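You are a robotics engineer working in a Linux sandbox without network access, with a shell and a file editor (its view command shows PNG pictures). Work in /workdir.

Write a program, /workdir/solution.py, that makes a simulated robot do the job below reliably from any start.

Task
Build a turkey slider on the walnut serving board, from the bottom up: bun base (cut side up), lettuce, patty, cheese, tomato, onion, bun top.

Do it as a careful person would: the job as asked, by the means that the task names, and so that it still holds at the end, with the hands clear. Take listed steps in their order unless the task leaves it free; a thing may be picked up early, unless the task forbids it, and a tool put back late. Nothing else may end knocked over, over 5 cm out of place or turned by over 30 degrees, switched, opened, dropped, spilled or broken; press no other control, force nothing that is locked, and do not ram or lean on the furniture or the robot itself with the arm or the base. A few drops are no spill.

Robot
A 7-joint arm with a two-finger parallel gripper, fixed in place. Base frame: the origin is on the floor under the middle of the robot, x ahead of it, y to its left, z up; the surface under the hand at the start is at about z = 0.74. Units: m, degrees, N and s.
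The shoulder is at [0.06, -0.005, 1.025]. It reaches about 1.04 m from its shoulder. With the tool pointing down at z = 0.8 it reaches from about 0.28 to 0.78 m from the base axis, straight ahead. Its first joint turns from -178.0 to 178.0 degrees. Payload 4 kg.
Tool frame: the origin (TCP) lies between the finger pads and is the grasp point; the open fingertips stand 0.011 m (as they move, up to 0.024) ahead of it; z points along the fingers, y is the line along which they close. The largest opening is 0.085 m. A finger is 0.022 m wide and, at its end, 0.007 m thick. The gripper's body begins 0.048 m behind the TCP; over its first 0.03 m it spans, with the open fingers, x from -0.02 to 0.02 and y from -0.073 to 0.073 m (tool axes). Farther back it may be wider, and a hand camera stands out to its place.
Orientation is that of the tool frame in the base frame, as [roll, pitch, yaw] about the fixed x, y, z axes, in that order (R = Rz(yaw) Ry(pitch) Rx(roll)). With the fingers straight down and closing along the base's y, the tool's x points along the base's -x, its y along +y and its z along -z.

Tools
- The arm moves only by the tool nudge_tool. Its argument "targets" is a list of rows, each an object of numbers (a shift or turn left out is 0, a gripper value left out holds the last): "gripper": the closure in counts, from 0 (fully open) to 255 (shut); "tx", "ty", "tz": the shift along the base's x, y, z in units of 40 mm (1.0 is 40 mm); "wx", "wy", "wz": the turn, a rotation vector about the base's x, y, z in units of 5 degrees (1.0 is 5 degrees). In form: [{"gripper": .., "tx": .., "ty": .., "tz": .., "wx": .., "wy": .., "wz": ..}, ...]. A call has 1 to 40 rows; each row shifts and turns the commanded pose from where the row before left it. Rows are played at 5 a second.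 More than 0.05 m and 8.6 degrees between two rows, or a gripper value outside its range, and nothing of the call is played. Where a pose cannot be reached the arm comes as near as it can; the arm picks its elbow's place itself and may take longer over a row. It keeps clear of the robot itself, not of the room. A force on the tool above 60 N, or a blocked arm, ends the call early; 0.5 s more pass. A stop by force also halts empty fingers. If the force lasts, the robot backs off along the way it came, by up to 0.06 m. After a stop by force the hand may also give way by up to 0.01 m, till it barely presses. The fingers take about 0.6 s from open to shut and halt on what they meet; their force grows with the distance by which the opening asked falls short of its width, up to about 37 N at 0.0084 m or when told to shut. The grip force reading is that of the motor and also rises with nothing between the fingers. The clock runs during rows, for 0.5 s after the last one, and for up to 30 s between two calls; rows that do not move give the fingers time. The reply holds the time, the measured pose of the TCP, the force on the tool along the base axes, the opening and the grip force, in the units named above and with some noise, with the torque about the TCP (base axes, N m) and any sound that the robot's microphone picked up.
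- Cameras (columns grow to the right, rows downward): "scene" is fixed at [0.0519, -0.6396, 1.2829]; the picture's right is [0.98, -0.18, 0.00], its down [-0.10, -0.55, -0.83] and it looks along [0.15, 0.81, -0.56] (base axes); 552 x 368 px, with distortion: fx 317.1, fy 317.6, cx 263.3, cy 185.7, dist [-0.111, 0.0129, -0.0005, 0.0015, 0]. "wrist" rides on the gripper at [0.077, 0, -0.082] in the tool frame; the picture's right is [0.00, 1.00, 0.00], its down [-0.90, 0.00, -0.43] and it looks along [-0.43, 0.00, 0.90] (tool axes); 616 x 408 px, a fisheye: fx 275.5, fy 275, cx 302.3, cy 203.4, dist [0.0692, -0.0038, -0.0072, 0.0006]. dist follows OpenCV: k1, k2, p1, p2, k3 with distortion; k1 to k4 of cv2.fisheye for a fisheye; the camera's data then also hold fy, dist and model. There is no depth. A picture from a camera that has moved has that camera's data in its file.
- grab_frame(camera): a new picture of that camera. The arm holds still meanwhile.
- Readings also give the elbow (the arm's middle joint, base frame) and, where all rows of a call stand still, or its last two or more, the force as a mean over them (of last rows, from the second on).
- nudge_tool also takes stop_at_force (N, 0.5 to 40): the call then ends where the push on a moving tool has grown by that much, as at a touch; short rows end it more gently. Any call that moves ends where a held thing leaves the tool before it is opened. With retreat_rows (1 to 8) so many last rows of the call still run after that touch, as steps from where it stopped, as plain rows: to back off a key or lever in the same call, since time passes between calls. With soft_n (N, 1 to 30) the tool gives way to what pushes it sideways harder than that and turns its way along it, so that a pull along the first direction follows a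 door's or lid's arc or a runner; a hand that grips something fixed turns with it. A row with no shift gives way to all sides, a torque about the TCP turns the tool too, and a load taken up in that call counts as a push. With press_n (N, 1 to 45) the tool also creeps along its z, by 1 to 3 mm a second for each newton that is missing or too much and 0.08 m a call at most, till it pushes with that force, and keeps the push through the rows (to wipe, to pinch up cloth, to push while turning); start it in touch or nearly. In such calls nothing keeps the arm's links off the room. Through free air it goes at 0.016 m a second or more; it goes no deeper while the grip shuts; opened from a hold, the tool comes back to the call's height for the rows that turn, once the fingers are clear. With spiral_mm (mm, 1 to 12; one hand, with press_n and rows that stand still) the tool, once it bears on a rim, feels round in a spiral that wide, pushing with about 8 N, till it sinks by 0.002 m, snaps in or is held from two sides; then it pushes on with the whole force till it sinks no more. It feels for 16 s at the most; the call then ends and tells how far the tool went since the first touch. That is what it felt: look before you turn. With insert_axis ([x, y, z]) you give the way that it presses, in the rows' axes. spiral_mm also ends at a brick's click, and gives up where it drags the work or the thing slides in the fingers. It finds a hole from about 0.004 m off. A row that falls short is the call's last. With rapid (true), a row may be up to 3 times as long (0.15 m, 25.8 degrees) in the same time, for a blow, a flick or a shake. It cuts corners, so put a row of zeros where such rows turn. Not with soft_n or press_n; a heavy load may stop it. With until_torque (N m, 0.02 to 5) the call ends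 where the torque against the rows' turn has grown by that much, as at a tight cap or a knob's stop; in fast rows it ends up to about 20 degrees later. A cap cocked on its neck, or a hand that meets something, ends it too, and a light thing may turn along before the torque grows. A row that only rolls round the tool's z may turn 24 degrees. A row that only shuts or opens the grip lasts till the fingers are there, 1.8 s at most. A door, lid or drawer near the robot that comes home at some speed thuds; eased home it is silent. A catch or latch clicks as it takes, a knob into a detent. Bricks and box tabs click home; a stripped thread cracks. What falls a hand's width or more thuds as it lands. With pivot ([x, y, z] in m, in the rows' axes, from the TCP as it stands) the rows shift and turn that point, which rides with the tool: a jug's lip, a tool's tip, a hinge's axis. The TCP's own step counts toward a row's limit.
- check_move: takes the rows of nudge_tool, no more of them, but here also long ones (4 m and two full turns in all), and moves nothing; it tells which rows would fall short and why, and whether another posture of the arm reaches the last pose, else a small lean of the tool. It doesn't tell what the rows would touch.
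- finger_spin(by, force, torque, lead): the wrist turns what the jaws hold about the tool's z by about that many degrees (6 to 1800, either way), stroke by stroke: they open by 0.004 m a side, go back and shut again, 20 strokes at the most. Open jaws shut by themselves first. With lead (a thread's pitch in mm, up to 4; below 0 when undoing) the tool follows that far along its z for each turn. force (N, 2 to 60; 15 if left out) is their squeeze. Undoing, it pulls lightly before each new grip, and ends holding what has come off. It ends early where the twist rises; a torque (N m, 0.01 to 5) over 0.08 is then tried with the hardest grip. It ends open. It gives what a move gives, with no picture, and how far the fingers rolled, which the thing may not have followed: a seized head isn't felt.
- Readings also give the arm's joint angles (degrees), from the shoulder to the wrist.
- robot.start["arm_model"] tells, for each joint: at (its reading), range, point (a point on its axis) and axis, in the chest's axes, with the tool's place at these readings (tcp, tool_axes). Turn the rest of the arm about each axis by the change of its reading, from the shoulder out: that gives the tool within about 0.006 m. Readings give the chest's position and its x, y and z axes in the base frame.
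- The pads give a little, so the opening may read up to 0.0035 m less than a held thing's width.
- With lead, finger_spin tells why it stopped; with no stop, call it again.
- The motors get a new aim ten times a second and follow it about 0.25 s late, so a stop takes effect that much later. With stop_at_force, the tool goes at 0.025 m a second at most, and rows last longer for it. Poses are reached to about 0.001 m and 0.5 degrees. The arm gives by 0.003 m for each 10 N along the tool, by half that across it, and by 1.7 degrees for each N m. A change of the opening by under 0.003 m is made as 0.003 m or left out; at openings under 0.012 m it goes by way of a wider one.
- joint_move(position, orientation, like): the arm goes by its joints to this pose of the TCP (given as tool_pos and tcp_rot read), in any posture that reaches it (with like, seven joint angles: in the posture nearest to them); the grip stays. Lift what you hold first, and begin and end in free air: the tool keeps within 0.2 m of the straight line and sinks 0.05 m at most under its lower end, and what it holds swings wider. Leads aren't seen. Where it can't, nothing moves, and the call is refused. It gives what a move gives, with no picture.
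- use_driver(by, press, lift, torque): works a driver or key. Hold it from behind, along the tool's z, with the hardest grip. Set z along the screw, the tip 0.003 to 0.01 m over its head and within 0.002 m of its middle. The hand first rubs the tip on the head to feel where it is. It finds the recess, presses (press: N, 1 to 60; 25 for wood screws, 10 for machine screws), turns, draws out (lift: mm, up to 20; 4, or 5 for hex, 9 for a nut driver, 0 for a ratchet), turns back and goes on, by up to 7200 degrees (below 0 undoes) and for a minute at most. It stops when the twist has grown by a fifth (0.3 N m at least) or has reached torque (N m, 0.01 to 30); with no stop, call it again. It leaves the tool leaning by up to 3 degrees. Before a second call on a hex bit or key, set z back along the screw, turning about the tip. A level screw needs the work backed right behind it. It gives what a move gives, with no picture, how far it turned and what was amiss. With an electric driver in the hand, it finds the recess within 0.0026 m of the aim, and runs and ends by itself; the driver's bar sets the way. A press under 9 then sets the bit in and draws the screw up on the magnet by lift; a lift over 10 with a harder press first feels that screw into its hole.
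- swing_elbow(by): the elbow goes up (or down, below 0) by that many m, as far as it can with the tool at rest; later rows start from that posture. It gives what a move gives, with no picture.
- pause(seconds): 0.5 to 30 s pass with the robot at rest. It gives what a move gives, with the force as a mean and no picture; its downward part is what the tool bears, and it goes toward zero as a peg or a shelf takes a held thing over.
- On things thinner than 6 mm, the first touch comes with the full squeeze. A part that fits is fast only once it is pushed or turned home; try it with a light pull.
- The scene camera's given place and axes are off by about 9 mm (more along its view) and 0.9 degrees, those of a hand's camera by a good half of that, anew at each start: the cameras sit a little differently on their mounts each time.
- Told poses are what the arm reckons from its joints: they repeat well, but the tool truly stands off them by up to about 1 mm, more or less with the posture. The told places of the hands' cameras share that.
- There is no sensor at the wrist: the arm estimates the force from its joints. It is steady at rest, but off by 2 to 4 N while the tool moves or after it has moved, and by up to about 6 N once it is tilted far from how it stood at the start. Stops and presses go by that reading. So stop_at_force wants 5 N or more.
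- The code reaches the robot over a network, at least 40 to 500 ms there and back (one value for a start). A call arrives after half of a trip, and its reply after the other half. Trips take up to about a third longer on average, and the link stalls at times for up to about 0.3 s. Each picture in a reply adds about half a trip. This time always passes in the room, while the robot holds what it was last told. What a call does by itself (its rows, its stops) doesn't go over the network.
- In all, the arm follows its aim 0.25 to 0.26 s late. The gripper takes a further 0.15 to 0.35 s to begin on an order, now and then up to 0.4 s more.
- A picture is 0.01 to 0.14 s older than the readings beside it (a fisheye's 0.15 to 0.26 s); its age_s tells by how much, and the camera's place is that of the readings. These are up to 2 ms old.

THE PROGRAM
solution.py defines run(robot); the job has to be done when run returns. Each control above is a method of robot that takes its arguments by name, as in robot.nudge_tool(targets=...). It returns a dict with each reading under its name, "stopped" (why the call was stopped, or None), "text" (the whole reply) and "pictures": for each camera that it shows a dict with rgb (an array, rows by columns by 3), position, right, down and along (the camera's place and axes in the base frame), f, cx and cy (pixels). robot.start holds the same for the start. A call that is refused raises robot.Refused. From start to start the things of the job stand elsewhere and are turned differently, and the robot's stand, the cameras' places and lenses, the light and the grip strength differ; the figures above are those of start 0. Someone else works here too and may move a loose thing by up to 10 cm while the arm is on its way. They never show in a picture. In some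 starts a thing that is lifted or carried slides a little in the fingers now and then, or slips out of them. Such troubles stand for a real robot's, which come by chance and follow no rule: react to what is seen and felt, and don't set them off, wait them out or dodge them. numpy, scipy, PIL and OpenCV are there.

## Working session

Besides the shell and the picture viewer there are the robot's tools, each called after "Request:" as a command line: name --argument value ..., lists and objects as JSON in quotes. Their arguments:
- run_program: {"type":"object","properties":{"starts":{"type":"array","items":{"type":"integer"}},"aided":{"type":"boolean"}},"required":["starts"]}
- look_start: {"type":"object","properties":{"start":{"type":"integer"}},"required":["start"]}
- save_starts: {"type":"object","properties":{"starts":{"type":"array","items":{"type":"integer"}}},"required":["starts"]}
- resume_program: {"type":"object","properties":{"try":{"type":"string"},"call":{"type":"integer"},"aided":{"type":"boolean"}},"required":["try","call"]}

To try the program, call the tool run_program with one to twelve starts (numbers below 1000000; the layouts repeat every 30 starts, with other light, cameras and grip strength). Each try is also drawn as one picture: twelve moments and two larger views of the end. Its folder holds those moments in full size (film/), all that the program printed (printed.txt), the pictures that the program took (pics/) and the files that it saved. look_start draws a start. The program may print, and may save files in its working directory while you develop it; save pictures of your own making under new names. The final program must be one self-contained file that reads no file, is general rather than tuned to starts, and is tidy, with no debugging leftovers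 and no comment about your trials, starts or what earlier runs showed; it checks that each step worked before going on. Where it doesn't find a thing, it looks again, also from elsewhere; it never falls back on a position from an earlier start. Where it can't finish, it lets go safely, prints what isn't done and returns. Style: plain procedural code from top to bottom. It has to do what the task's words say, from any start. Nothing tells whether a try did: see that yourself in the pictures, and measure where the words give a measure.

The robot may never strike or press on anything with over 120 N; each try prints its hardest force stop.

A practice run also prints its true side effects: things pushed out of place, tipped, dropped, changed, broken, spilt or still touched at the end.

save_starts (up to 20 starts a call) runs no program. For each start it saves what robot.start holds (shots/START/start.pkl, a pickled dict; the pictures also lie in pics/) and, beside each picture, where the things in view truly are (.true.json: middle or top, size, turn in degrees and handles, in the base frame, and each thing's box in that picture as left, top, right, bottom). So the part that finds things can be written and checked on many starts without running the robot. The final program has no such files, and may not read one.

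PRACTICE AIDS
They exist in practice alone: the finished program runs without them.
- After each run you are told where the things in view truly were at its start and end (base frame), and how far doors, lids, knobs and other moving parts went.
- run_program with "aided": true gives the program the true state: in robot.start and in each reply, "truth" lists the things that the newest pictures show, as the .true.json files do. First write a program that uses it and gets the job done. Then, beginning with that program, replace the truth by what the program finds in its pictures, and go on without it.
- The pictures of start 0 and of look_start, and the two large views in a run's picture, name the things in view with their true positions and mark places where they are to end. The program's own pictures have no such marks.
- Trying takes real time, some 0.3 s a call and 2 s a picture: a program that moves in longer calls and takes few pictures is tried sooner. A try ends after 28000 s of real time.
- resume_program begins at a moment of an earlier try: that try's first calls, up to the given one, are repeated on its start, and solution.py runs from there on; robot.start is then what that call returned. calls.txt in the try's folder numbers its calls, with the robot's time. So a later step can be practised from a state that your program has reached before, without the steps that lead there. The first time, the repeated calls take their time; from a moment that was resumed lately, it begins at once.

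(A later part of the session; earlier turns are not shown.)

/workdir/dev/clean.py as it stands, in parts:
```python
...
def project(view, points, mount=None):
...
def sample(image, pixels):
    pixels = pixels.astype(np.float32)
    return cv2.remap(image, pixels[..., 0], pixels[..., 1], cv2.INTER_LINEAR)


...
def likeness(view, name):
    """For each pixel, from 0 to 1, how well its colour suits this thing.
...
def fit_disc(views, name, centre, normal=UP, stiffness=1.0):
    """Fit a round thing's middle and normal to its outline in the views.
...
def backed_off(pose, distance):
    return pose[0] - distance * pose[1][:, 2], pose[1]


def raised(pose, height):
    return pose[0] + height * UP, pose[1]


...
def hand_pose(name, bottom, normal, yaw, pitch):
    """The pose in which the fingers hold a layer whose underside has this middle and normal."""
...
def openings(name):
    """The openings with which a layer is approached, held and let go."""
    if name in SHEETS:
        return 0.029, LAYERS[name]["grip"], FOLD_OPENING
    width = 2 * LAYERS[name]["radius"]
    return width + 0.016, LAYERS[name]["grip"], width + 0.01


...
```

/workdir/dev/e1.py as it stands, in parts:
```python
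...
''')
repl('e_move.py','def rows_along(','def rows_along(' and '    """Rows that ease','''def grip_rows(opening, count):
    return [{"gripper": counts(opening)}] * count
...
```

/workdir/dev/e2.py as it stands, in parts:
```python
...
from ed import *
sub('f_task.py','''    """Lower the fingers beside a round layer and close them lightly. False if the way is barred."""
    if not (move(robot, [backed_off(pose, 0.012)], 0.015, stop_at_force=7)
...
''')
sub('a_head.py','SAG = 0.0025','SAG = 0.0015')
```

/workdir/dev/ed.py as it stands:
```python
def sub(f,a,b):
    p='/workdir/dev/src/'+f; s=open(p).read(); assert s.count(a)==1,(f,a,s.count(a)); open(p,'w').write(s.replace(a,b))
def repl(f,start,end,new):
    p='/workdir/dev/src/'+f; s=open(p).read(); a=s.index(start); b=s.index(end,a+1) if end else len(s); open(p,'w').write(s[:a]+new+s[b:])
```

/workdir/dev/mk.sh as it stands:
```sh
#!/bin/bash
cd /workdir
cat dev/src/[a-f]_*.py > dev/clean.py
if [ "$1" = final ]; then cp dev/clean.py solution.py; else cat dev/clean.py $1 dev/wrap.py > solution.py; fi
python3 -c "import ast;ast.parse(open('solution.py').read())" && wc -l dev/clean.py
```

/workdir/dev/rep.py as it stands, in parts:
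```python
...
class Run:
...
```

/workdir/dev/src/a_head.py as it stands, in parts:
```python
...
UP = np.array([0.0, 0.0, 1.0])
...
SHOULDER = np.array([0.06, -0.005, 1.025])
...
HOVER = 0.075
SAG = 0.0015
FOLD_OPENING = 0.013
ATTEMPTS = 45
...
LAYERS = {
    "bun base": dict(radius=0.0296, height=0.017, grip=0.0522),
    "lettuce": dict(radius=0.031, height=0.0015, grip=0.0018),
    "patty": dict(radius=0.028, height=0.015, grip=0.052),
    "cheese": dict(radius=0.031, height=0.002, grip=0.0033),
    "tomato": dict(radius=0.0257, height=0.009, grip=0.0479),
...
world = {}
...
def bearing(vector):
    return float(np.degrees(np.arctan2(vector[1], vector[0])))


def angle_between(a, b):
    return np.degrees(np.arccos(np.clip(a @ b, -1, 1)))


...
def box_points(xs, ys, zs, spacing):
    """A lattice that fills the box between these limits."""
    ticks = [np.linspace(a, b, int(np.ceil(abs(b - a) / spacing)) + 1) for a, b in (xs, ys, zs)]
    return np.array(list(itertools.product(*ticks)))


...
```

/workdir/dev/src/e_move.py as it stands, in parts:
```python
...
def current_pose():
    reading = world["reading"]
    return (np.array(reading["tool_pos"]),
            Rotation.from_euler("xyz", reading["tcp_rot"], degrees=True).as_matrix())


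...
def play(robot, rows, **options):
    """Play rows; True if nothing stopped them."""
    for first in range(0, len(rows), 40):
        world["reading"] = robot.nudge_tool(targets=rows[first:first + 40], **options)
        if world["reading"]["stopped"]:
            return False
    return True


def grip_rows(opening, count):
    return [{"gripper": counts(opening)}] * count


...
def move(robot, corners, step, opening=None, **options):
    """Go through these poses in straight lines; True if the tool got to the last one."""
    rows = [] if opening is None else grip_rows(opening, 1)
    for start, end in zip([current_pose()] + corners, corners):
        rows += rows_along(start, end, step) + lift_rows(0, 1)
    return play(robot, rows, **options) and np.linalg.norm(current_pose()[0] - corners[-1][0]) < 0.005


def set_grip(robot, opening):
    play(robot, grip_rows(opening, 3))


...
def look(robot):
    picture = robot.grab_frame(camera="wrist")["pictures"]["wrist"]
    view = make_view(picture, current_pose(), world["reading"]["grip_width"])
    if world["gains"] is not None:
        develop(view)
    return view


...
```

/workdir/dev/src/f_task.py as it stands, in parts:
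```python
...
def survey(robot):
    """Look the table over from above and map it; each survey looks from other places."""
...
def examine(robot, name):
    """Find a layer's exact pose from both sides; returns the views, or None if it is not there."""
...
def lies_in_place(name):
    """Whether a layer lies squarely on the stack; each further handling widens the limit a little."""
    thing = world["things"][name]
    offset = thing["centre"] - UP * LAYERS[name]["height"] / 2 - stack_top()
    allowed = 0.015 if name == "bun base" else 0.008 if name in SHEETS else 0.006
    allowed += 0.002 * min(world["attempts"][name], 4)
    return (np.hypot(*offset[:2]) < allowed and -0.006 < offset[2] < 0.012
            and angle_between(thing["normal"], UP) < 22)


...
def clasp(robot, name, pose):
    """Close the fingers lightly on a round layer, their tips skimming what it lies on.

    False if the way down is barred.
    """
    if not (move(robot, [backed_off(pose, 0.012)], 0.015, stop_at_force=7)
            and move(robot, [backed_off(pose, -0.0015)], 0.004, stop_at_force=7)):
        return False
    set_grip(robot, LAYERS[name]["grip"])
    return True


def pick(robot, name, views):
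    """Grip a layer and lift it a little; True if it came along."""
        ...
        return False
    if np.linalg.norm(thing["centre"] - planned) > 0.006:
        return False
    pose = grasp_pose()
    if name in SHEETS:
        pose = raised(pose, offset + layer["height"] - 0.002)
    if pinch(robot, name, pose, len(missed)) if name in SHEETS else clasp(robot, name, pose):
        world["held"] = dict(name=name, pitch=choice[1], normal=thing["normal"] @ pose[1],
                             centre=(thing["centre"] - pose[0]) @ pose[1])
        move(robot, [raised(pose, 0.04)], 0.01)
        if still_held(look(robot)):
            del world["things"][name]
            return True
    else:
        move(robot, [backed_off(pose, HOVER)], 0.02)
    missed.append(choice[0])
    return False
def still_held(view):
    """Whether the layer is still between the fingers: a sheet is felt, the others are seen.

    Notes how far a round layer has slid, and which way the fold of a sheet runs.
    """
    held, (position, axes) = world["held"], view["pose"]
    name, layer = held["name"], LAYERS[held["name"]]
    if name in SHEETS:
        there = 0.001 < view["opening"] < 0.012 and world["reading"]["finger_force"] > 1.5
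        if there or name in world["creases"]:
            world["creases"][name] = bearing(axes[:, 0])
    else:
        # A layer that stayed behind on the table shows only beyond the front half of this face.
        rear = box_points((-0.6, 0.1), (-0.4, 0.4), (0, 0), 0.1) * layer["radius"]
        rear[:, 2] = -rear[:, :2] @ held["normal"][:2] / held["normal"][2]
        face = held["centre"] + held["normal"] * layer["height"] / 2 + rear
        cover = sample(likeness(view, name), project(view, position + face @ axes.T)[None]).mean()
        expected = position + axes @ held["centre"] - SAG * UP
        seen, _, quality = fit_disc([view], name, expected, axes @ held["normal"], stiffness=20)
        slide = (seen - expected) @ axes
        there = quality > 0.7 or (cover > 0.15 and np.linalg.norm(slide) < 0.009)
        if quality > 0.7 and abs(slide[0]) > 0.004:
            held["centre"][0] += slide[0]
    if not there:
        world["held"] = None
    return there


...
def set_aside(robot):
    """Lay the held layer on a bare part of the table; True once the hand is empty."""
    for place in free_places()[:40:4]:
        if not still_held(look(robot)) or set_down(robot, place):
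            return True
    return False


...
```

```bash
cd /workdir; cat > dev/e3.py <<'E'
import sys; sys.path.insert(0,'/workdir/dev')
from ed import *
sub('e_move.py','''        if world["reading"]["stopped"]:
            return False
''','''        if world["reading"]["stopped"]:
            if world["held"] and "left the tool" in world["reading"]["stopped"]:
                world["held"]["slipped"] = True
            return False
''')
sub('f_task.py','''centre=(thing["centre"] - pose[0]) @ pose[1])''','''centre=(thing["centre"] - pose[0]) @ pose[1], slipped=False)''')
sub('f_task.py','''        there = quality > 0.7 or (cover > 0.15 and np.linalg.norm(slide) < 0.009)
''','''        likely = cover + quality > 0.55 and np.linalg.norm(slide) < 0.009 and not held["slipped"]
        there = likely or quality > 0.7
''')
sub('f_task.py','''    return (np.hypot(*offset[:2]) < allowed and -0.006 < offset[2] < 0.012
            and angle_between(thing["normal"], UP) < 22)
''','''    lowest = (world["boards"]["walnut board"]["centre"][2] + LAYERS[name]["height"] / 2
              + sum(LAYERS[layer]["height"] for layer in world["stack"]) - 0.006)
    return (np.hypot(*offset[:2]) < allowed and offset[2] < 0.012 and thing["centre"][2] > lowest
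            and angle_between(thing["normal"], UP) < 22)
''')
E
python3 dev/e3.py; cat > dev/x2.py <<'E'


def build(robot):
    import os
    rng=np.random.default_rng(list(os.urandom(4)))
    survey(robot)
    for name,key,width,N in (("onion","red onion slice",0.047,26),("tomato","tomato slice",0.051,12)):
        for _ in range(3):
            views=examine(robot,name)
            if views and pick(robot,name,views):
                set_aside(robot); break
        else: continue
        home=world["things"][name]["centre"].copy(); look(robot)
        for i in range(N):
            c=np.array(_state['T'][key]['centre']); 
            if c[2]>home[2]+0.002 or np.linalg.norm(c-home)>0.03: break
            c[2]=home[2]
            squeeze=rng.choice([0.0015,0.0025,0.0035,0.005,0.007]); extra=rng.choice([0.0015,0.0027]); two=int(rng.integers(2))
            yaw=bearing(c-SHOULDER)+rng.uniform(-45,45)
            pose=hand_pose(name,c-UP*LAYERS[name]["height"]/2,UP,yaw,0)
            move(robot,[backed_off(pose,0.035),backed_off(pose,0.012)],0.02,openings(name)[0])
            move(robot,[backed_off(pose,-extra)],0.004,stop_at_force=7)
            if two: play(robot,grip_rows(width+0.003,3)+grip_rows(width-squeeze,3))
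            else: set_grip(robot,width-squeeze)
            a=world["reading"]
            move(robot,[raised(pose,0.04)],0.01)
            ok=not world["reading"]["stopped"] and move(robot,[(pose[0]+[0.03,0.05,0.07],pose[1]),raised(pose,0.04)],0.02)
            look(robot); b=world["reading"]; t=_state['T'][key]; p,ax=current_pose()
            off=(np.array(t['centre'])-p)@ax-(c-pose[0])@pose[1]
            _say('EXP',name,squeeze,extra,two,a['grip_width'],a['finger_force'],a['wrist_force'][2]-b['wrist_force'][2],b['finger_force'],*(off*1000).round(1),round((t['top_z']-t['centre'][2])*1000),int(ok))
            if off[2]<0.012: move(robot,[raised((np.append(home[:2],pose[0][2]),pose[1]),max(0,off[2]))],0.008)
            set_grip(robot,openings(name)[0]); move(robot,[raised(pose,0.04)],0.02); look(robot)
        world["things"][name]["centre"]=np.array(_state['T'][key]['centre'])
E
dev/mk.sh dev/x2.py
```

```text
1152 dev/clean.py
```

Request:
run_program --starts '[39,43,51,1,44,52,4,47]' --aided true

```text
start 39: the program ran to its end; ended at 861 s after 436 calls; force stops 0; side effects: none; picture: runs/018_start39/film.png
truly, at the start (base frame, m): bun base middle [0.335, 0.183, 0.749]; lettuce leaf middle [0.553, 0.358, 0.75], its own corners [[0.52, 0.377, 0.751], [0.538, 0.324, 0.751], [0.586, 0.34, 0.751], [0.569, 0.393, 0.751]], 100% lying open; fried turkey patty middle [0.616, -0.315, 0.747]; cheese slice middle [0.471, -0.242, 0.75], its own corners [[0.438, -0.223, 0.75], [0.453, -0.275, 0.75], [0.505, -0.26, 0.75], [0.49, -0.208, 0.75]], 100% lying open; tomato slice middle [0.621, 0.271, 0.753]; red onion slice middle [0.591, -0.092, 0.753]; bun top middle [0.754, -0.179, 0.752]; walnut serving board middle [0.522, 0.069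, 0.748], turned 156.0 degrees; prep board middle [0.513, -0.185, 0.744], turned -82.0 degrees
truly, at the end (base frame, m): bun base middle [0.335, 0.183, 0.749]; lettuce leaf middle [0.553, 0.358, 0.75], its own corners [[0.52, 0.377, 0.751], [0.538, 0.324, 0.751], [0.586, 0.34, 0.751], [0.569, 0.393, 0.751]], 100% lying open; fried turkey patty middle [0.616, -0.315, 0.747]; cheese slice middle [0.471, -0.241, 0.75], its own corners [[0.438, -0.223, 0.75], [0.453, -0.275, 0.75], [0.505, -0.26, 0.75], [0.49, -0.208, 0.75]], 100% lying open; tomato slice middle [0.48, 0.241, 0.745]; red onion slice middle [0.66, -0.06, 0.744]; bun top middle [0.754, -0.179, 0.752]; walnut serving board middle [0.522, 0.069, 0.748], turned 156.0 degrees; prep board middle [0.617, 0.336, 0.744], turned -61.0 degrees
The slider is built.

start 43: the program ran to its end; ended at 798 s after 439 calls; force stops 0; side effects: none; picture: runs/018_start43/film.png
truly, at the start (base frame, m): bun base middle [0.457, 0.308, 0.755]; lettuce leaf middle [0.531, 0.432, 0.75], its own corners [[0.512, 0.466, 0.751], [0.5, 0.411, 0.751], [0.549, 0.399, 0.751], [0.563, 0.453, 0.751]], 100% lying open; fried turkey patty middle [0.597, -0.095, 0.756]; cheese slice middle [0.619, -0.209, 0.75], its own corners [[0.587, -0.188, 0.75], [0.597, -0.24, 0.75], [0.65, -0.231, 0.75], [0.641, -0.177, 0.75]], 100% lying open; tomato slice middle [0.741, 0.032, 0.745]; red onion slice middle [0.727, -0.069, 0.753]; bun top middle [0.707, -0.245, 0.761]; walnut serving board middle [0.58, 0.137, 0.748], turned -81.0 degrees; prep board middle [0.667, -0.157, 0.744], turned -88.0 degrees
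truly, at the end (base frame, m): bun base middle [0.457, 0.308, 0.755]; lettuce leaf middle [0.531, 0.432, 0.75], its own corners [[0.512, 0.466, 0.751], [0.5, 0.411, 0.751], [0.549, 0.399, 0.751], [0.563, 0.453, 0.751]], 100% lying open; fried turkey patty middle [0.597, -0.095, 0.756]; cheese slice middle [0.619, -0.209, 0.75], its own corners [[0.587, -0.188, 0.75], [0.597, -0.24, 0.75], [0.65, -0.231, 0.75], [0.641, -0.177, 0.75]], 100% lying open; tomato slice middle [0.5, -0.04, 0.745]; red onion slice middle [0.5, -0.24, 0.744]; bun top middle [0.707, -0.245, 0.761]; walnut serving board middle [0.58, 0.137, 0.748], turned -81.0 degrees; prep board middle [0.667, -0.157, 0.744], turned -88.0 degrees; recipe card middle [0.904, 0.037, 0.873], turned -92.0 degrees
The slider is built.

start 51: the program ran to its end; ended at 74 s after 36 calls; force stops 0; side effects: none; picture: runs/018_start51/film.png
truly, at the start (base frame, m): bun base middle [0.514, 0.318, 0.758]; lettuce leaf middle [0.591, 0.406, 0.75], its own corners [[0.58, 0.443, 0.751], [0.556, 0.393, 0.751], [0.6, 0.371, 0.751], [0.627, 0.42, 0.751]], 100% lying open; fried turkey patty middle [0.466, -0.038, 0.747]; cheese slice middle [0.547, -0.216, 0.75], its own corners [[0.526, -0.184, 0.75], [0.515, -0.237, 0.75], [0.568, -0.248, 0.75], [0.579, -0.194, 0.75]], 100% lying open; tomato slice middle [0.682, 0.329, 0.753]; red onion slice middle [0.419, 0.144, 0.744]; bun top middle [0.706, 0.072, 0.752]; walnut serving board middle [0.569, 0.1, 0.748], turned -90.0 degrees
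truly, at the end (base frame, m): bun base middle [0.514, 0.318, 0.758]; lettuce leaf middle [0.591, 0.406, 0.75], its own corners [[0.58, 0.443, 0.751], [0.556, 0.393, 0.751], [0.6, 0.371, 0.751], [0.627, 0.42, 0.751]], 100% lying open; fried turkey patty middle [0.466, -0.038, 0.747]; cheese slice middle [0.547, -0.216, 0.75], its own corners [[0.526, -0.184, 0.75], [0.515, -0.237, 0.75], [0.568, -0.248, 0.75], [0.579, -0.194, 0.75]], 100% lying open; tomato slice middle [0.682, 0.329, 0.753]; red onion slice middle [0.424, 0.199, 0.744]; bun top middle [0.706, 0.072, 0.752]; walnut serving board middle [0.569, 0.1, 0.748], turned -90.0 degrees; prep board middle [0.619, 0.345, 0.744], turned -107.0 degrees
EXC  1241, in outer
    try: inner(proxy(robot))
         ~~~~~^^^^^^^^^^^^^^
  File "solution.py", line 1145, in run
    build(robot)
    ~~~~~^^^^^^^
  File "solution.py", line 1165, in build
    home=world["things"][name]["centre"].copy(); look(robot)
         ~~~~~~~~~~~~~~~^^^^^^
KeyError: 'onion'

start 1: the program ran to its end; ended at 836 s after 438 calls; force stops 0; side effects: none; picture: runs/018_start1/film.png
truly, at the start (base frame, m): bun base middle [0.687, 0.063, 0.749]; lettuce leaf middle [0.481, 0.397, 0.75], its own corners [[0.45, 0.42, 0.751], [0.461, 0.365, 0.751], [0.51, 0.374, 0.751], [0.501, 0.429, 0.751]], 100% lying open; fried turkey patty middle [0.652, 0.152, 0.747]; cheese slice middle [0.563, -0.236, 0.75], its own corners [[0.527, -0.226, 0.75], [0.553, -0.273, 0.75], [0.6, -0.247, 0.75], [0.574, -0.199, 0.75]], 100% lying open; tomato slice middle [0.453, 0.292, 0.751]; red onion slice middle [0.612, -0.071, 0.753]; bun top middle [0.846, -0.19, 0.752]; walnut serving board middle [0.538, 0.073, 0.748],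 turned 92.0 degrees; prep board middle [0.54, 0.365, 0.744], turned -70.0 degrees
truly, at the end (base frame, m): bun base middle [0.687, 0.063, 0.749]; lettuce leaf middle [0.481, 0.397, 0.75], its own corners [[0.45, 0.42, 0.751], [0.461, 0.365, 0.751], [0.51, 0.374, 0.751], [0.501, 0.429, 0.751]], 100% lying open; fried turkey patty middle [0.652, 0.152, 0.747]; cheese slice middle [0.563, -0.236, 0.75], its own corners [[0.527, -0.226, 0.75], [0.553, -0.273, 0.75], [0.6, -0.247, 0.75], [0.574, -0.199, 0.75]], 100% lying open; tomato slice middle [0.359, 0.379, 0.745]; red onion slice middle [0.461, -0.3, 0.744]; bun top middle [0.846, -0.19, 0.752]; walnut serving board middle [0.477, 0.111, 0.748], turned 91.0 degrees; prep board middle [0.54, 0.365, 0.744], turned -70.0 degrees
The slider is built.

start 44: the program ran to its end; ended at 836 s after 438 calls; force stops 0; side effects: none; picture: runs/018_start44/film.png
truly, at the start (base frame, m): bun base middle [0.442, 0.425, 0.755]; lettuce leaf middle [0.509, 0.515, 0.75], its own corners [[0.488, 0.548, 0.751], [0.479, 0.493, 0.751], [0.528, 0.484, 0.751], [0.539, 0.538, 0.751]], 100% lying open; fried turkey patty middle [0.723, 0.147, 0.753]; cheese slice middle [0.575, -0.031, 0.75], its own corners [[0.544, -0.009, 0.75], [0.552, -0.062, 0.75], [0.606, -0.054, 0.75], [0.597, 0.0, 0.75]], 100% lying open; tomato slice middle [0.602, 0.411, 0.753]; red onion slice middle [0.707, 0.253, 0.744]; bun top middle [0.734, -0.036, 0.759]; walnut serving board middle [0.523, 0.241, 0.748], turned -179.0 degrees; prep board middle [0.624, 0.02, 0.744], turned -89.0 degrees
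truly, at the end (base frame, m): bun base middle [0.442, 0.425, 0.755]; lettuce leaf middle [0.509, 0.515, 0.75], its own corners [[0.488, 0.548, 0.751], [0.479, 0.493, 0.751], [0.528, 0.484, 0.751], [0.539, 0.538, 0.751]], 100% lying open; fried turkey patty middle [0.723, 0.147, 0.753]; cheese slice middle [0.575, -0.031, 0.75], its own corners [[0.544, -0.009, 0.75], [0.552, -0.062, 0.75], [0.606, -0.054, 0.75], [0.597, 0.0, 0.75]], 100% lying open; tomato slice middle [0.339, 0.44, 0.745]; red onion slice middle [0.379, 0.36, 0.744]; bun top middle [0.734, -0.036, 0.759]; walnut serving board middle [0.523, 0.241, 0.748], turned -179.0 degrees; prep board middle [0.553, 0.465, 0.744], turned -90.0 degrees
The slider is built.

start 52: the program ran to its end; ended at 857 s after 438 calls; force stops 0; side effects: none; picture: runs/018_start52/film.png
truly, at the start (base frame, m): bun base middle [0.532, 0.327, 0.758]; lettuce leaf middle [0.527, 0.44, 0.75], its own corners [[0.523, 0.478, 0.751], [0.491, 0.433, 0.751], [0.531, 0.403, 0.751], [0.565, 0.447, 0.751]], 100% lying open; fried turkey patty middle [0.394, -0.011, 0.747]; cheese slice middle [0.564, -0.206, 0.75], its own corners [[0.532, -0.185, 0.75], [0.543, -0.238, 0.75], [0.596, -0.227, 0.75], [0.585, -0.174, 0.75]], 100% lying open; tomato slice middle [0.628, 0.458, 0.753]; red onion slice middle [0.509, 0.13, 0.744]; bun top middle [0.692, -0.245, 0.761]; walnut serving board middle [0.679, 0.131, 0.748], turned 179.0 degrees; prep board middle [0.611, -0.153, 0.744], turned -87.0 degrees; recipe card middle [0.891, 0.079, 0.873], turned -91.0 degrees
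truly, at the end (base frame, m): bun base middle [0.532, 0.327, 0.758]; lettuce leaf middle [0.527, 0.44, 0.75], its own corners [[0.523, 0.478, 0.751], [0.491, 0.433, 0.751], [0.531, 0.403, 0.751], [0.565, 0.447, 0.751]], 100% lying open; fried turkey patty middle [0.394, -0.011, 0.747]; cheese slice middle [0.564, -0.206, 0.75], its own corners [[0.532, -0.185, 0.75], [0.543, -0.238, 0.75], [0.596, -0.227, 0.75], [0.585, -0.174, 0.75]], 100% lying open; tomato slice middle [0.36, 0.4, 0.745]; red onion slice middle [0.519, 0.18, 0.744]; bun top middle [0.692, -0.245, 0.761]; walnut serving board middle [0.679, 0.131, 0.748], turned 179.0 degrees; prep board middle [0.545, 0.375, 0.744], turned -117.0 degrees
The slider is built.

start 4: the program ran to its end; ended at 808 s after 439 calls; force stops 0; side effects: none; picture: runs/018_start4/film.png
truly, at the start (base frame, m): bun base middle [0.374, 0.338, 0.749]; lettuce leaf middle [0.589, 0.563, 0.75], its own corners [[0.565, 0.593, 0.751], [0.563, 0.537, 0.751], [0.612, 0.534, 0.751], [0.617, 0.59, 0.751]], 100% lying open; fried turkey patty middle [0.725, 0.06, 0.747]; cheese slice middle [0.453, -0.04, 0.75], its own corners [[0.425, -0.014, 0.75], [0.427, -0.067, 0.75], [0.481, -0.067, 0.75], [0.48, -0.012, 0.75]], 100% lying open; tomato slice middle [0.604, 0.459, 0.753]; red onion slice middle [0.699, 0.178, 0.744]; bun top middle [0.585, -0.129, 0.759]; walnut serving board middle [0.515, 0.231, 0.748], turned 179.0 degrees; prep board middle [0.508, 0.004, 0.744], turned -97.0 degrees
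truly, at the end (base frame, m): bun base middle [0.374, 0.338, 0.749]; lettuce leaf middle [0.589, 0.563, 0.75], its own corners [[0.565, 0.593, 0.751], [0.563, 0.537, 0.751], [0.612, 0.534, 0.751], [0.617, 0.59, 0.751]], 100% lying open; fried turkey patty middle [0.725, 0.06, 0.747]; cheese slice middle [0.453, -0.04, 0.75], its own corners [[0.425, -0.014, 0.75], [0.427, -0.067, 0.75], [0.481, -0.067, 0.75], [0.48, -0.012, 0.75]], 100% lying open; tomato slice middle [0.48, 0.36, 0.745]; red onion slice middle [0.66, 0.18, 0.745]; bun top middle [0.585, -0.129, 0.759]; walnut serving board middle [0.515, 0.231, 0.748], turned 179.0 degrees; prep board middle [0.64, 0.518, 0.744], turned -84.0 degrees; prep board middle [0.508, 0.004, 0.744], turned -97.0 degrees
The slider is built.

start 47: the program ran to its end; ended at 838 s after 439 calls; force stops 0; side effects: none; picture: runs/018_start47/film.png
truly, at the start (base frame, m): bun base middle [0.506, 0.18, 0.758]; lettuce leaf middle [0.503, 0.322, 0.75], its own corners [[0.473, 0.346, 0.751], [0.482, 0.291, 0.751], [0.531, 0.298, 0.751], [0.525, 0.354, 0.751]], 100% lying open; fried turkey patty middle [0.488, 0.058, 0.747]; cheese slice middle [0.522, -0.229, 0.75], its own corners [[0.505, -0.195, 0.75], [0.488, -0.246, 0.75], [0.539, -0.264, 0.75], [0.557, -0.212, 0.75]], 100% lying open; tomato slice middle [0.656, 0.207, 0.753]; red onion slice middle [0.607, -0.192, 0.753]; bun top middle [0.776, 0.072, 0.752]; walnut serving board middle [0.62, 0.05, 0.748], turned -90.0 degrees; prep board middle [0.589, -0.207, 0.744], turned -117.0 degrees
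truly, at the end (base frame, m): bun base middle [0.506, 0.18, 0.758]; lettuce leaf middle [0.503, 0.322, 0.75], its own corners [[0.473, 0.346, 0.751], [0.482, 0.291, 0.751], [0.531, 0.298, 0.751], [0.525, 0.354, 0.751]], 100% lying open; fried turkey patty middle [0.488, 0.058, 0.747]; cheese slice middle [0.522, -0.229, 0.75], its own corners [[0.505, -0.195, 0.75], [0.488, -0.246, 0.75], [0.539, -0.264, 0.75], [0.557, -0.212, 0.75]], 100% lying open; tomato slice middle [0.36, 0.38, 0.745]; red onion slice middle [0.44, -0.34, 0.744]; bun top middle [0.776, 0.072, 0.752]; walnut serving board middle [0.62, 0.05, 0.748], turned -90.0 degrees; prep board middle [0.561, 0.288, 0.744], turned -72.0 degrees
The slider is built.
```

```bash
cd /workdir; cat > dev/t17.py <<'E'
import sys,glob,numpy as np,collections
R=[]
for d in sorted(sum([glob.glob('/workdir/runs/%s_start*'%a) for a in sys.argv[1:]],[])):
    for l in open(d+'/log.txt'):
        if l.strip().startswith('EXP'):
            p=l.split(); R.append((p[1],d.split('start')[-1],*map(float,p[2:])))
for name in ('onion','tomato'):
    A=np.array([r[2:] for r in R if r[0]==name]); S=np.array([r[1] for r in R if r[0]==name])
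    # squeeze extra two w F dFz F2 ox oy oz half ok
    bad=A[:,9]>3.5; lost=A[:,9]>12
    print(name,len(A),'low',bad.sum(),'lost',lost.sum())
    for col,t in ((0,'squeeze'),(1,'extra'),(2,'two')):
        for v in np.unique(A[:,col]):
            m=A[:,col]==v; print('  ',t,v,'n',m.sum(),'low',bad[m].sum(),'lost',lost[m].sum(),'F %.1f..%.1f'%(A[m,4].min(),A[m,4].max()),'F2 med %.1f'%np.median(A[m,6]),'dFz %.1f max %.1f'%(np.median(A[m,5]),A[m,5].max()),'oz med %.1f'%np.median(A[m,9]))
    print('   by start',{s:(int(bad[S==s].sum()),int((S==s).sum())) for s in np.unique(S)})
    np.set_printoptions(suppress=True,linewidth=200,precision=4)
    print(A[bad][:25])
E
timeout 60 python3 dev/t17.py 018; grep -vE "spot|find_board|joint|PIC" runs/018_start51/log.txt | sed -n '/> pick/,$p' | sed -e 's/normal:\[0.0, 0.0, -*1.0\]//; s/, /,/g; s/^ *//' | cut -c1-190 | head -24
```

```text
onion 182 low 7 lost 0
   squeeze 0.0015 n 40 low 1 lost 0 F 0.0..2.5 F2 med 0.8 dFz 1.1 max 4.2 oz med -1.4
   squeeze 0.0025 n 37 low 1 lost 0 F 0.4..4.6 F2 med 1.5 dFz 2.0 max 4.3 oz med -1.3
   squeeze 0.0035 n 37 low 2 lost 0 F 1.6..4.6 F2 med 2.3 dFz 1.7 max 6.4 oz med -1.2
   squeeze 0.005 n 28 low 0 lost 0 F 2.6..6.7 F2 med 2.9 dFz 2.3 max 5.8 oz med -2.1
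   squeeze 0.007 n 40 low 3 lost 0 F 3.2..6.7 F2 med 4.1 dFz 2.0 max 5.9 oz med -2.4
   extra 0.0015 n 83 low 7 lost 0 F 0.0..6.7 F2 med 1.8 dFz 1.0 max 6.4 oz med -0.8
   extra 0.0027 n 99 low 0 lost 0 F 0.7..6.7 F2 med 2.5 dFz 2.6 max 5.9 oz med -2.0
   two 0.0 n 98 low 4 lost 0 F 0.0..6.3 F2 med 2.5 dFz 1.8 max 6.4 oz med -1.6
   two 1.0 n 84 low 3 lost 0 F 0.2..6.7 F2 med 2.1 dFz 1.8 max 5.2 oz med -1.5
   by start {np.str_('1'): (3, 26), np.str_('39'): (0, 26), np.str_('4'): (1, 26), np.str_('43'): (0, 26), np.str_('44'): (0, 26), np.str_('47'): (3, 26), np.str_('52'): (0, 26)}
[[ 0.0035  0.0015  0.      0.0439  2.6     3.4     1.3     0.4    -0.7     5.6     6.      1.    ]
 [ 0.007   0.0015  0.      0.0421  4.5     1.8     2.5     1.4     0.1     4.9     8.      1.    ]
 [ 0.0025  0.0015  1.      0.0446  2.3     3.6     1.      0.3     0.3     4.      5.      1.    ]
 [ 0.0035  0.0015  0.      0.0442  2.8     1.      0.7     1.8    -0.4     6.3    11.      1.    ]
 [ 0.0015  0.0015  1.      0.0445  1.7     1.6     1.3    -0.7     0.      4.8     6.      1.    ]
 [ 0.007   0.0015  0.      0.0416  4.8     0.4     1.8     0.9     0.6     6.9    10.      1.    ]
 [ 0.007   0.0015  1.      0.0416  4.5     2.3     1.7     2.5     0.5     7.5    10.      1.    ]]
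tomato 84 low 0 lost 0
   squeeze 0.0015 n 12 low 0 lost 0 F 0.6..2.4 F2 med 1.1 dFz 1.6 max 2.2 oz med -1.1
   squeeze 0.0025 n 18 low 0 lost 0 F 0.8..4.1 F2 med 1.8 dFz 1.6 max 4.1 oz med -1.2
   squeeze 0.0035 n 24 low 0 lost 0 F 2.0..4.9 F2 med 2.7 dFz 1.5 max 4.3 oz med -1.1
   squeeze 0.005 n 19 low 0 lost 0 F 2.9..5.5 F2 med 3.4 dFz 1.7 max 4.1 oz med -0.6
   squeeze 0.007 n 11 low 0 lost 0 F 4.0..6.8 F2 med 4.7 dFz 2.4 max 4.9 oz med -1.5
   extra 0.0015 n 45 low 0 lost 0 F 1.0..6.2 F2 med 2.5 dFz 1.3 max 3.4 oz med -0.6
   extra 0.0027 n 39 low 0 lost 0 F 0.6..6.8 F2 med 2.9 dFz 2.4 max 4.9 oz med -1.5
   two 0.0 n 44 low 0 lost 0 F 1.0..6.8 F2 med 2.8 dFz 1.6 max 4.9 oz med -1.0
   two 1.0 n 40 low 0 lost 0 F 0.6..6.0 F2 med 2.8 dFz 1.7 max 4.1 oz med -1.3
   by start {np.str_('1'): (0, 12), np.str_('39'): (0, 12), np.str_('4'): (0, 12), np.str_('43'): (0, 12), np.str_('44'): (0, 12), np.str_('47'): (0, 12), np.str_('52'): (0, 12)}
[]
> pick onion
= plan_grasp onion -> (22.45 0) 
#27 nudge t62 [0.4197,0.1437,0.8388] [179.5,0.0,22.8] F [-0.1,-1.4,1.2] w 0.0633 0.0 e1.39 
= is_there onion -> True 
= fit_disc onion -> ([0.4187,0.1438,0.7443] [-0.0112,-0.0409,0.9991] 0.9) 
= measure onion -> True {centre:[0.4187,0.1438,0.744] } TRUE [0.419,0.144,0.744] top 0.748 
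#29 nudge t66 [0.418,0.1433,0.7754] [-179.8,0.3,22.4] F [0.0,-0.2,2.1] w 0.0633 0.0 e1.36 
#30 nudge t68 [0.4194,0.1444,0.7629] [179.9,-0.4,22.5] F [-0.2,-1.3,-1.2] w 0.0633 0.1 e1.36 
#31 nudge t69 [0.4195,0.1444,0.7632] [179.9,-0.4,22.5] F [-0.5,-1.0,1.7] w 0.0432 4.2 e1.36 
#32 nudge t71 [0.4178,0.1435,0.8029] [-179.8,0.2,22.4] F [-0.2,-2.2,-0.1] w 0.0425 1.1 e1.38 
= fit_disc onion -> ([0.4213,0.1446,0.7816] [0.0129,-0.0005,0.9999] 1) 
= still_held -> True {name:onion pitch:0  centre:[0.0,0.0,0.0196] slipped:False} TRUE [0.417,0.144,0.777] top 0.784  TRUEOFF [-0.0005,-0.0007,0.0063]
< pick onion -> True 
> set_aside
= fit_disc onion -> ([0.4213,0.1447,0.7816] [0.0162,0.0065,0.9998] 0.9722) 
= still_held -> True {name:onion pitch:0  centre:[0.0,0.0,0.0196] slipped:False} TRUE [0.417,0.144,0.777] top 0.784  TRUEOFF [-0.0005,-0.0007,0.0063]
> set_down
#35 nudge t74 [0.4194,0.2426,0.8007] [-179.9,0.2,33.1] F [0.9,-1.0,-0.1] w 0.0447 0.1 e1.36 STOP stopped in row 8: the held thing left the tool; the commanded pose is now the measured one
< set_down -> False 
= fit_disc onion -> ([0.4271,0.2398,0.7796] [0.0039,0.0004,1.0] 0.04348) 
= still_held -> False {name:onion pitch:0  centre:[0.0,0.0,0.0196] slipped:True} TRUE [0.424,0.199,0.744] top 0.748  TRUEOFF [-0.0198,0.0391,0.0371]
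< set_aside -> True 
Traceback (most recent call last):
File "solution.py",line 1241,in outer
```

```bash
cd /workdir; cat > dev/e4.py <<'E'
import sys; sys.path.insert(0,'/workdir/dev')
from ed import *
sub('f_task.py','backed_off(pose, -0.0015)','backed_off(pose, -0.0027)')
sub('f_task.py',' - SAG * UP','')
sub('a_head.py','SAG = 0.0015\n','')
E
python3 dev/e4.py; dev/mk.sh dev/x0.py; cat > dev/t18.py <<'E'
import sys,re,glob,numpy as np,collections
D=collections.defaultdict(list)
for d in sorted(sum([glob.glob('/workdir/runs/%s_start*'%a) for a in sys.argv[1:]],[])):
    cur=None; F=[]; Z=[]
    for l in open(d+'/log.txt'):
        m=re.search(r'> pick (.*)',l)
        if m or '> examine' in l:
            if cur and F: D[cur].append((max(F),max(Z)))
            cur=m and m.group(1).strip(); F=[]; Z=[]
        m=re.search(r' nudge .* F (\[.*?\]) w (\S+) (\S+)',l)
        if m and cur: F.append(float(m.group(3))); Z.append(eval(m.group(1))[2])
for k,v in D.items():
    v=np.array(v); print('%-9s'%k,len(v),'grip',np.sort(v[:,0])[[0,len(v)//2,-3,-2,-1]],'Fz',np.sort(v[:,1])[[len(v)//2,-2,-1]])
E
timeout 60 python3 dev/t18.py 016 017; timeout 60 python3 dev/sheetstat.py 017 | cut -c1-8,22-120
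```

```text
1151 dev/clean.py
bun base  26 grip [0.5 0.7 1.  1.1 1.1] Fz [1.6 3.2 3.3]
lettuce   24 grip [ 3.   5.4  9.8  9.8 17.7] Fz [1.7 3.5 4.3]
patty     24 grip [0.7 2.3 4.2 4.2 5.1] Fz [1.7 2.4 3.2]
cheese    42 grip [ 2.6  4.6 20.3 35.2 35.3] Fz [2.2 3.2 4.1]
tomato    24 grip [1.7 2.4 3.3 3.6 4.5] Fz [2.1 3.1 3.6]
onion     23 grip [1.8 2.6 3.8 4.1 4.4] Fz [1.7 4.4 4.7]
bun top   18 grip [0.4 0.8 1.  1.1 1.4] Fz [1.2 3.3 3.3]
cheese  17/39  p0  w3.9 F 3.2 held 0.6 off [-1 -1  6] -> d 0.0 ridge  9 open 0.99 share 
cheese  17/41  p0  w3.9 F 3.2 held 0.58 off [-3  0  6] -> d 2.2 ridge 10 open 0.97 share 
cheese  17/43  p0  w4.7 F 3.8 held 0.44 off [-1  1  4] -> d 1.4 ridge 11 open 0.95 share 
cheese  17/44  p0  w4.4 F 5.2 held 0.4 off [-1 -2  4] -> d 2.0 ridge 12 open 0.93 share 
cheese  17/45  p0  w4.6 F 3.6 held 0.41 off [-2  0  3] -> d 2.2 ridge 13 open 0.91 share 
cheese  17/47  p0  w4.3 F 3.4 held 0.62 off [-2  0  6] -> d 1.4 ridge  9 open 0.99 share 
cheese  17/48  p0  w3.5 F34.5 held 0.48 off [0 2 5] -> d 2.0 ridge 10 open 0.98 share 
cheese  17/49  p0  w3.9 F 6.6 held 0.35 off [1 1 3] -> d 2.2 ridge 11 open 0.93 share 
cheese  17/50  p0  w4.4 F 7.1 held 0.51 off [0 1 5] -> d 2.2 ridge 12 open 0.97 share 
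cheese  17/51  p0  w2.7 F 0.0 held 1.0 off [ 0  0 39] LOST
cheese  17/51  p0  w4.5 F 3.9 held 0.47 off [1 0 1] -> d 0.0 ridge 12 open 0.91 share 
cheese  17/52  p0  w4.3 F 4.3 held 0.4 off [-1  0  3] -> d 1.0 ridge 12 open 0.9 share 
cheese  17/53  p0  w3.5 F34.9 held 0.25 off [ 1  0 -3] -> d 2.2 ridge 14 open 0.89 share 
cheese  17/53  p0  w4.1 F12.8 held 0.26 off [ 2  0 -3] -> d 3.6 ridge 14 open 0.87 share 
cheese  17/53  p0  w4.3 F 2.7 held 0.28 off [ 0  0 -4] -> d 2.2 ridge 14 open 0.87 share 
cheese  17/53  p0  w4.3 F 3.0 held 0.28 off [ 1  0 -4] -> d 4.1 ridge 14 open 0.85 share 
cheese  17/53  p0  w4.3 F 3.8 held 0.28 off [ 1  0 -4] -> d 2.8 ridge 14 open 0.88 share 
cheese  17/53  p0  w4.3 F 3.9 held 0.27 off [ 2  1 -4] -> d 3.6 ridge 14 open 0.87 share 
cheese  17/53  p0  w4.3 F 3.9 held 0.29 off [ 1  0 -4] -> d 3.2 ridge 14 open 0.87 share 
cheese  17/53  p0  w4.3 F 4.0 held 0.28 off [ 1  0 -3] -> d 3.2 ridge 14 open 0.87 share 
cheese  17/53  p0  w4.3 F 4.3 held 0.42 off [0 0 4] -> d 3.6 ridge 12 open 0.92 share 
cheese  17/53  p0  w4.3 F 4.4 held 0.28 off [ 1  0 -4] -> d 2.2 ridge 14 open 0.89 share 
cheese  17/53  p0  w4.3 F 4.4 held 0.34 off [ 2  1 -1] -> d 2.2 ridge 12 open 0.94 share 
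cheese  17/53  p0  w4.3 F 4.9 held 0.28 off [ 1  0 -4] -> d 2.2 ridge 14 open 0.91 share 
cheese  17/53  p0  w4.3 F 5.1 held 0.28 off [ 2  0 -4] -> d 3.0 ridge 14 open 0.81 share 
cheese  17/53  p0  w4.3 F 5.5 held 0.27 off [ 1  0 -4] -> d 3.2 ridge 14 open 0.83 share 
cheese  17/53  p0  w4.3 F 6.3 held 0.27 off [ 2  1 -3] -> d 3.2 ridge 13 open 0.9 share 
lettuce 17/39  p0  w2.9 F 4.4 held 0.55 off [-1  4 10] -> d 9.1 ridge 11 open 1.0 share 
lettuce 17/41  p0  w2.8 F 3.5 held 0.7 off [-1  0  6] -> d 0.0 ridge 12 open 0.96 share 
lettuce 17/43  p0  w3.1 F 2.9 held 0.45 off [-1  0  0] -> d 2.0 ridge 15 open 0.85 share 
lettuce 17/44  p0  w2.9 F 8.1 held 0.76 off [ 0 -1  3] -> d 3.2 ridge 10 open 0.96 share 
lettuce 17/45  p6  w2.7 F 3.8 held 0.62 off [1 0 3] -> d 0.0 ridge 14 open 0.95 share 
lettuce 17/47  p0  w2.9 F 3.5 held 0.62 off [-1  0  7] -> d 1.0 ridge 10 open 0.97 share 
lettuce 17/48  p0  w2.7 F 4.7 held 0.71 off [0 0 5] -> d 1.0 ridge 12 open 0.98 share 
lettuce 17/49  p0  w2.8 F 7.5 held 0.62 off [1 1 7] -> d 1.0 ridge 10 open 1.0 share 
lettuce 17/50  p0  w2.7 F 3.7 held 0.62 off [ 0 -1  7] -> d 0.0 ridge 10 open 0.97 share 
lettuce 17/51  p0  w2.7 F 9.7 held 0.47 off [0 0 1] -> d 0.0 ridge 15 open 0.86 share 
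lettuce 17/52  p0  w3.1 F 4.0 held 0.46 off [0 0 2] -> d 0.0 ridge 15 open 0.83 share 
lettuce 17/53  p0  w2.9 F 4.7 held 0.67 off [1 0 5] -> d 2.2 ridge 13 open 0.95 share 
```

```bash
cd /workdir; cat dev/stackpics.py; timeout 100 python3 dev/pics.py 017_start43 33 162 017_start39 151 017_start53 90 92 017_start51 107 --crop 128 30 488 330 --c 3 --s 1
```

```text
# crops round the stack in each verification view: stackpics.py run...
import sys,re,glob,os,cv2,numpy as np,pickle
rows=[]
for run in sys.argv[1:]:
    d='/workdir/runs/'+run; L=open(d+'/log.txt').read().split('\n')
    fs=sorted(glob.glob(d+'/pics/*_wrist.png'),key=lambda f:int(os.path.basename(f).split('_')[0]))[1:]
    ns=[int(x) for x in re.findall(r'#(\d+) PIC','\n'.join(L))]; F=dict(zip(ns,fs[-len(ns):]))
    ims=[]; after=False; last=None
    for l in L:
        if '< set_down' in l: after=True
        m=re.search(r'#(\d+) PIC',l)
        if m and after:
            n=int(m.group(1)); im=cv2.imread(F[n]); after=False
            pos=[x for x in L if re.search(r'#%d nudge'%(n-1),x)][0]; roll=float(re.findall(r'\[([-\d.]+),',pos)[1])
            cx=302+(108 if roll>0 else -108); c=im[75:185,cx-55:cx+55]
            c=cv2.resize(c,None,fx=2,fy=2,interpolation=cv2.INTER_CUBIC); cv2.putText(c,f'{run[9:]} #{n}',(3,14),0,0.5,(0,255,255),1); ims.append(c)
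    ims=(ims+[np.zeros((220,220,3),np.uint8)]*7)[:7] if len(ims)<=7 else ims[-7:]
    rows.append(np.hstack(ims))
cv2.imwrite('/workdir/dev/s.png',np.vstack(rows))
```

View /workdir/dev/s.png

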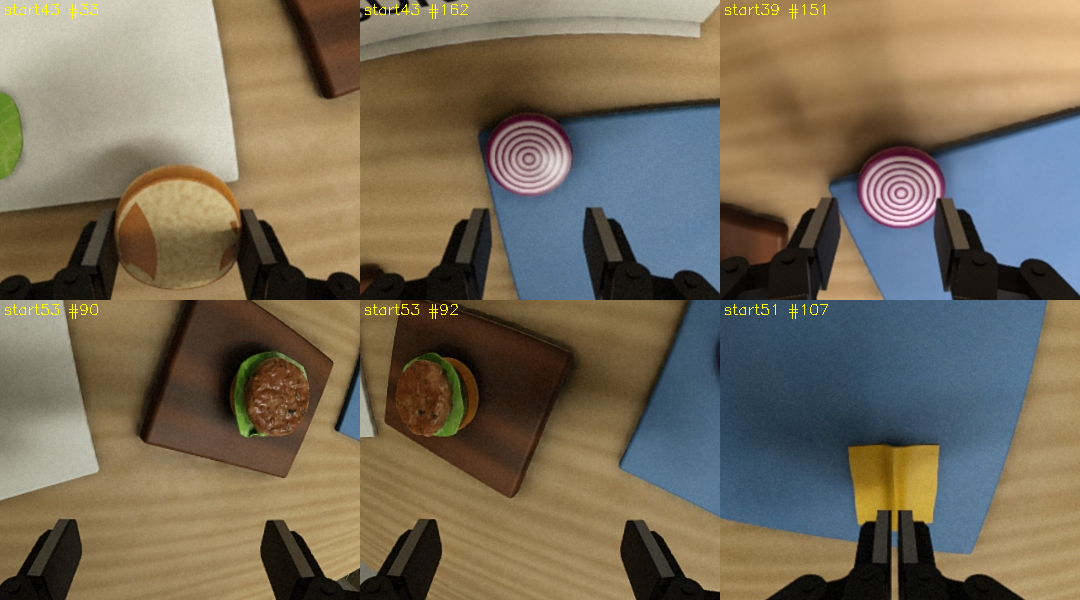

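```bash
cd /workdir; cat > dev/t19.py <<'E'
exec(open('/workdir/dev/rep.py').read())
import sys,collections
D=collections.defaultdict(list)
for d in sorted(glob.glob('/workdir/runs/01[567]_start*')):
    rn=d.split('/')[-1]; R=Run(rn); L=R.log.split('\n'); n=None
    for i,l in enumerate(L):
        p=re.search(r'#(\d+) PIC',l)
        if p: n=int(p.group(1))
        m=re.search(r'still_held -> (\w+) \{name:(bun base|patty|tomato|onion|bun top) pitch:\S+ normal:(\[.*?\]) centre:(\[.*?\]).*TRUEOFF (\[.*\])',l)
        if not m or (rn=='015_start16' and m.group(2)=='patty'): continue
        t=np.array(eval(m.group(5))); name=m.group(2); layer=LAYERS[name]
        world['held']=held=dict(name=name,normal=np.array(eval(m.group(3))),centre=np.array(eval(m.group(4))))
        view=R.view(n); position,axes=view['pose']
        rear = box_points((-0.6, 0.1), (-0.4, 0.4), (0, 0), 0.1) * layer["radius"]
        rear[:, 2] = -rear[:, :2] @ held["normal"][:2] / held["normal"][2]
        face = held["centre"] + held["normal"] * layer["height"] / 2 + rear
        cover = sample(likeness(view, name), project(view, position + face @ axes.T)[None]).mean()
        e=position + axes @ held["centre"]
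        seen,_,q=fit_disc([view], name, e, axes @ held["normal"], stiffness=20)
        s=(seen-e)@axes
        D[name,np.linalg.norm(t)<0.012].append((cover+q,cover,q,np.linalg.norm(s)*1000,s[0]*1000-t[0]*1000,int(rn[:3]),int(rn[9:]),n)); world['held']=None
np.set_printoptions(precision=2)
for k,v in sorted(D.items()):
    v=np.array(sorted(v)); print(k,len(v),'max slide %.1f'%v[:,3].max(),'x err',np.percentile(v[:,4],[0,50,100])); print(v[:4 if k[0]=='bun base' else 2] if k[1] else v)
E
timeout 560 python3 dev/t19.py
```

```text
('bun base', np.True_) 72 max slide 7.8 x err [-1.64  3.38  7.37]
[[ 0.63  0.01  0.61  2.22  0.89 17.   43.   33.  ]
 [ 0.75  0.28  0.47  2.09  5.11 16.    8.   35.  ]
 [ 0.99  0.6   0.39  3.8   5.86 15.    0.   34.  ]
 [ 1.01  0.26  0.75  2.2   1.72 17.   44.   33.  ]]
('bun top', np.True_) 36 max slide 3.9 x err [-0.46  1.58  3.85]
[[  1.13   0.5    0.63   0.88   1.45  16.     8.   173.  ]
 [  1.13   0.49   0.65   0.59  -0.32  17.    49.   173.  ]]
('onion', np.False_) 5 max slide 14.7 x err [-99.6  -12.96  13.91]
[[  0.     0.     0.     0.   -99.6   17.    39.   153.  ]
 [  0.     0.     0.     0.   -57.5   16.     1.   171.  ]
 [  0.06   0.     0.06  13.28 -12.96  17.    43.   162.  ]
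 [  0.4    0.25   0.15   6.49  -4.97  17.    39.   151.  ]
 [  0.92   0.4    0.52  14.74  13.91  16.     1.   169.  ]]
('onion', np.True_) 40 max slide 5.9 x err [-0.69  2.76  5.17]
[[  1.57   0.57   1.     5.9    4.08  16.     1.   153.  ]
 [  1.65   0.65   1.     5.61   4.51  16.     1.   151.  ]]
('patty', np.True_) 58 max slide 1.9 x err [-1.09  0.93  2.37]
[[  1.21   0.39   0.82   0.82   0.17  17.    44.    85.  ]
 [  1.23   0.51   0.72   1.62   2.14  15.    10.   175.  ]]
('tomato', np.False_) 1 max slide 23.7 x err [33.62 33.62 33.62]
[[  0.4    0.2    0.2   23.66  33.62  16.     4.   171.  ]]
('tomato', np.True_) 66 max slide 5.3 x err [-0.55  2.23  4.01]
[[  1.62   0.77   0.85   2.05   3.29  16.     8.   129.  ]
 [  1.72   0.82   0.9    3.42   3.51  16.     4.   169.  ]]
```

```bash
cd /workdir; python3 - <<'E'
import sys; sys.path.insert(0,'/workdir/dev')
from ed import *
sub('f_task.py','cover + quality > 0.55 and np.linalg.norm(slide) < 0.009','cover + quality > 0.45 and np.linalg.norm(slide) < 0.011')
E
dev/mk.sh dev/x0.py; timeout 300 python3 dev/tplan.py 2 40
```

```text
1151 dev/clean.py
14 bun base pick None [0.785 0.438 0.761] r0.90 [0.26 0.34 0.9 ] card 0.83 stack [0.58 0.19 0.76]
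done 29.172739505767822
```

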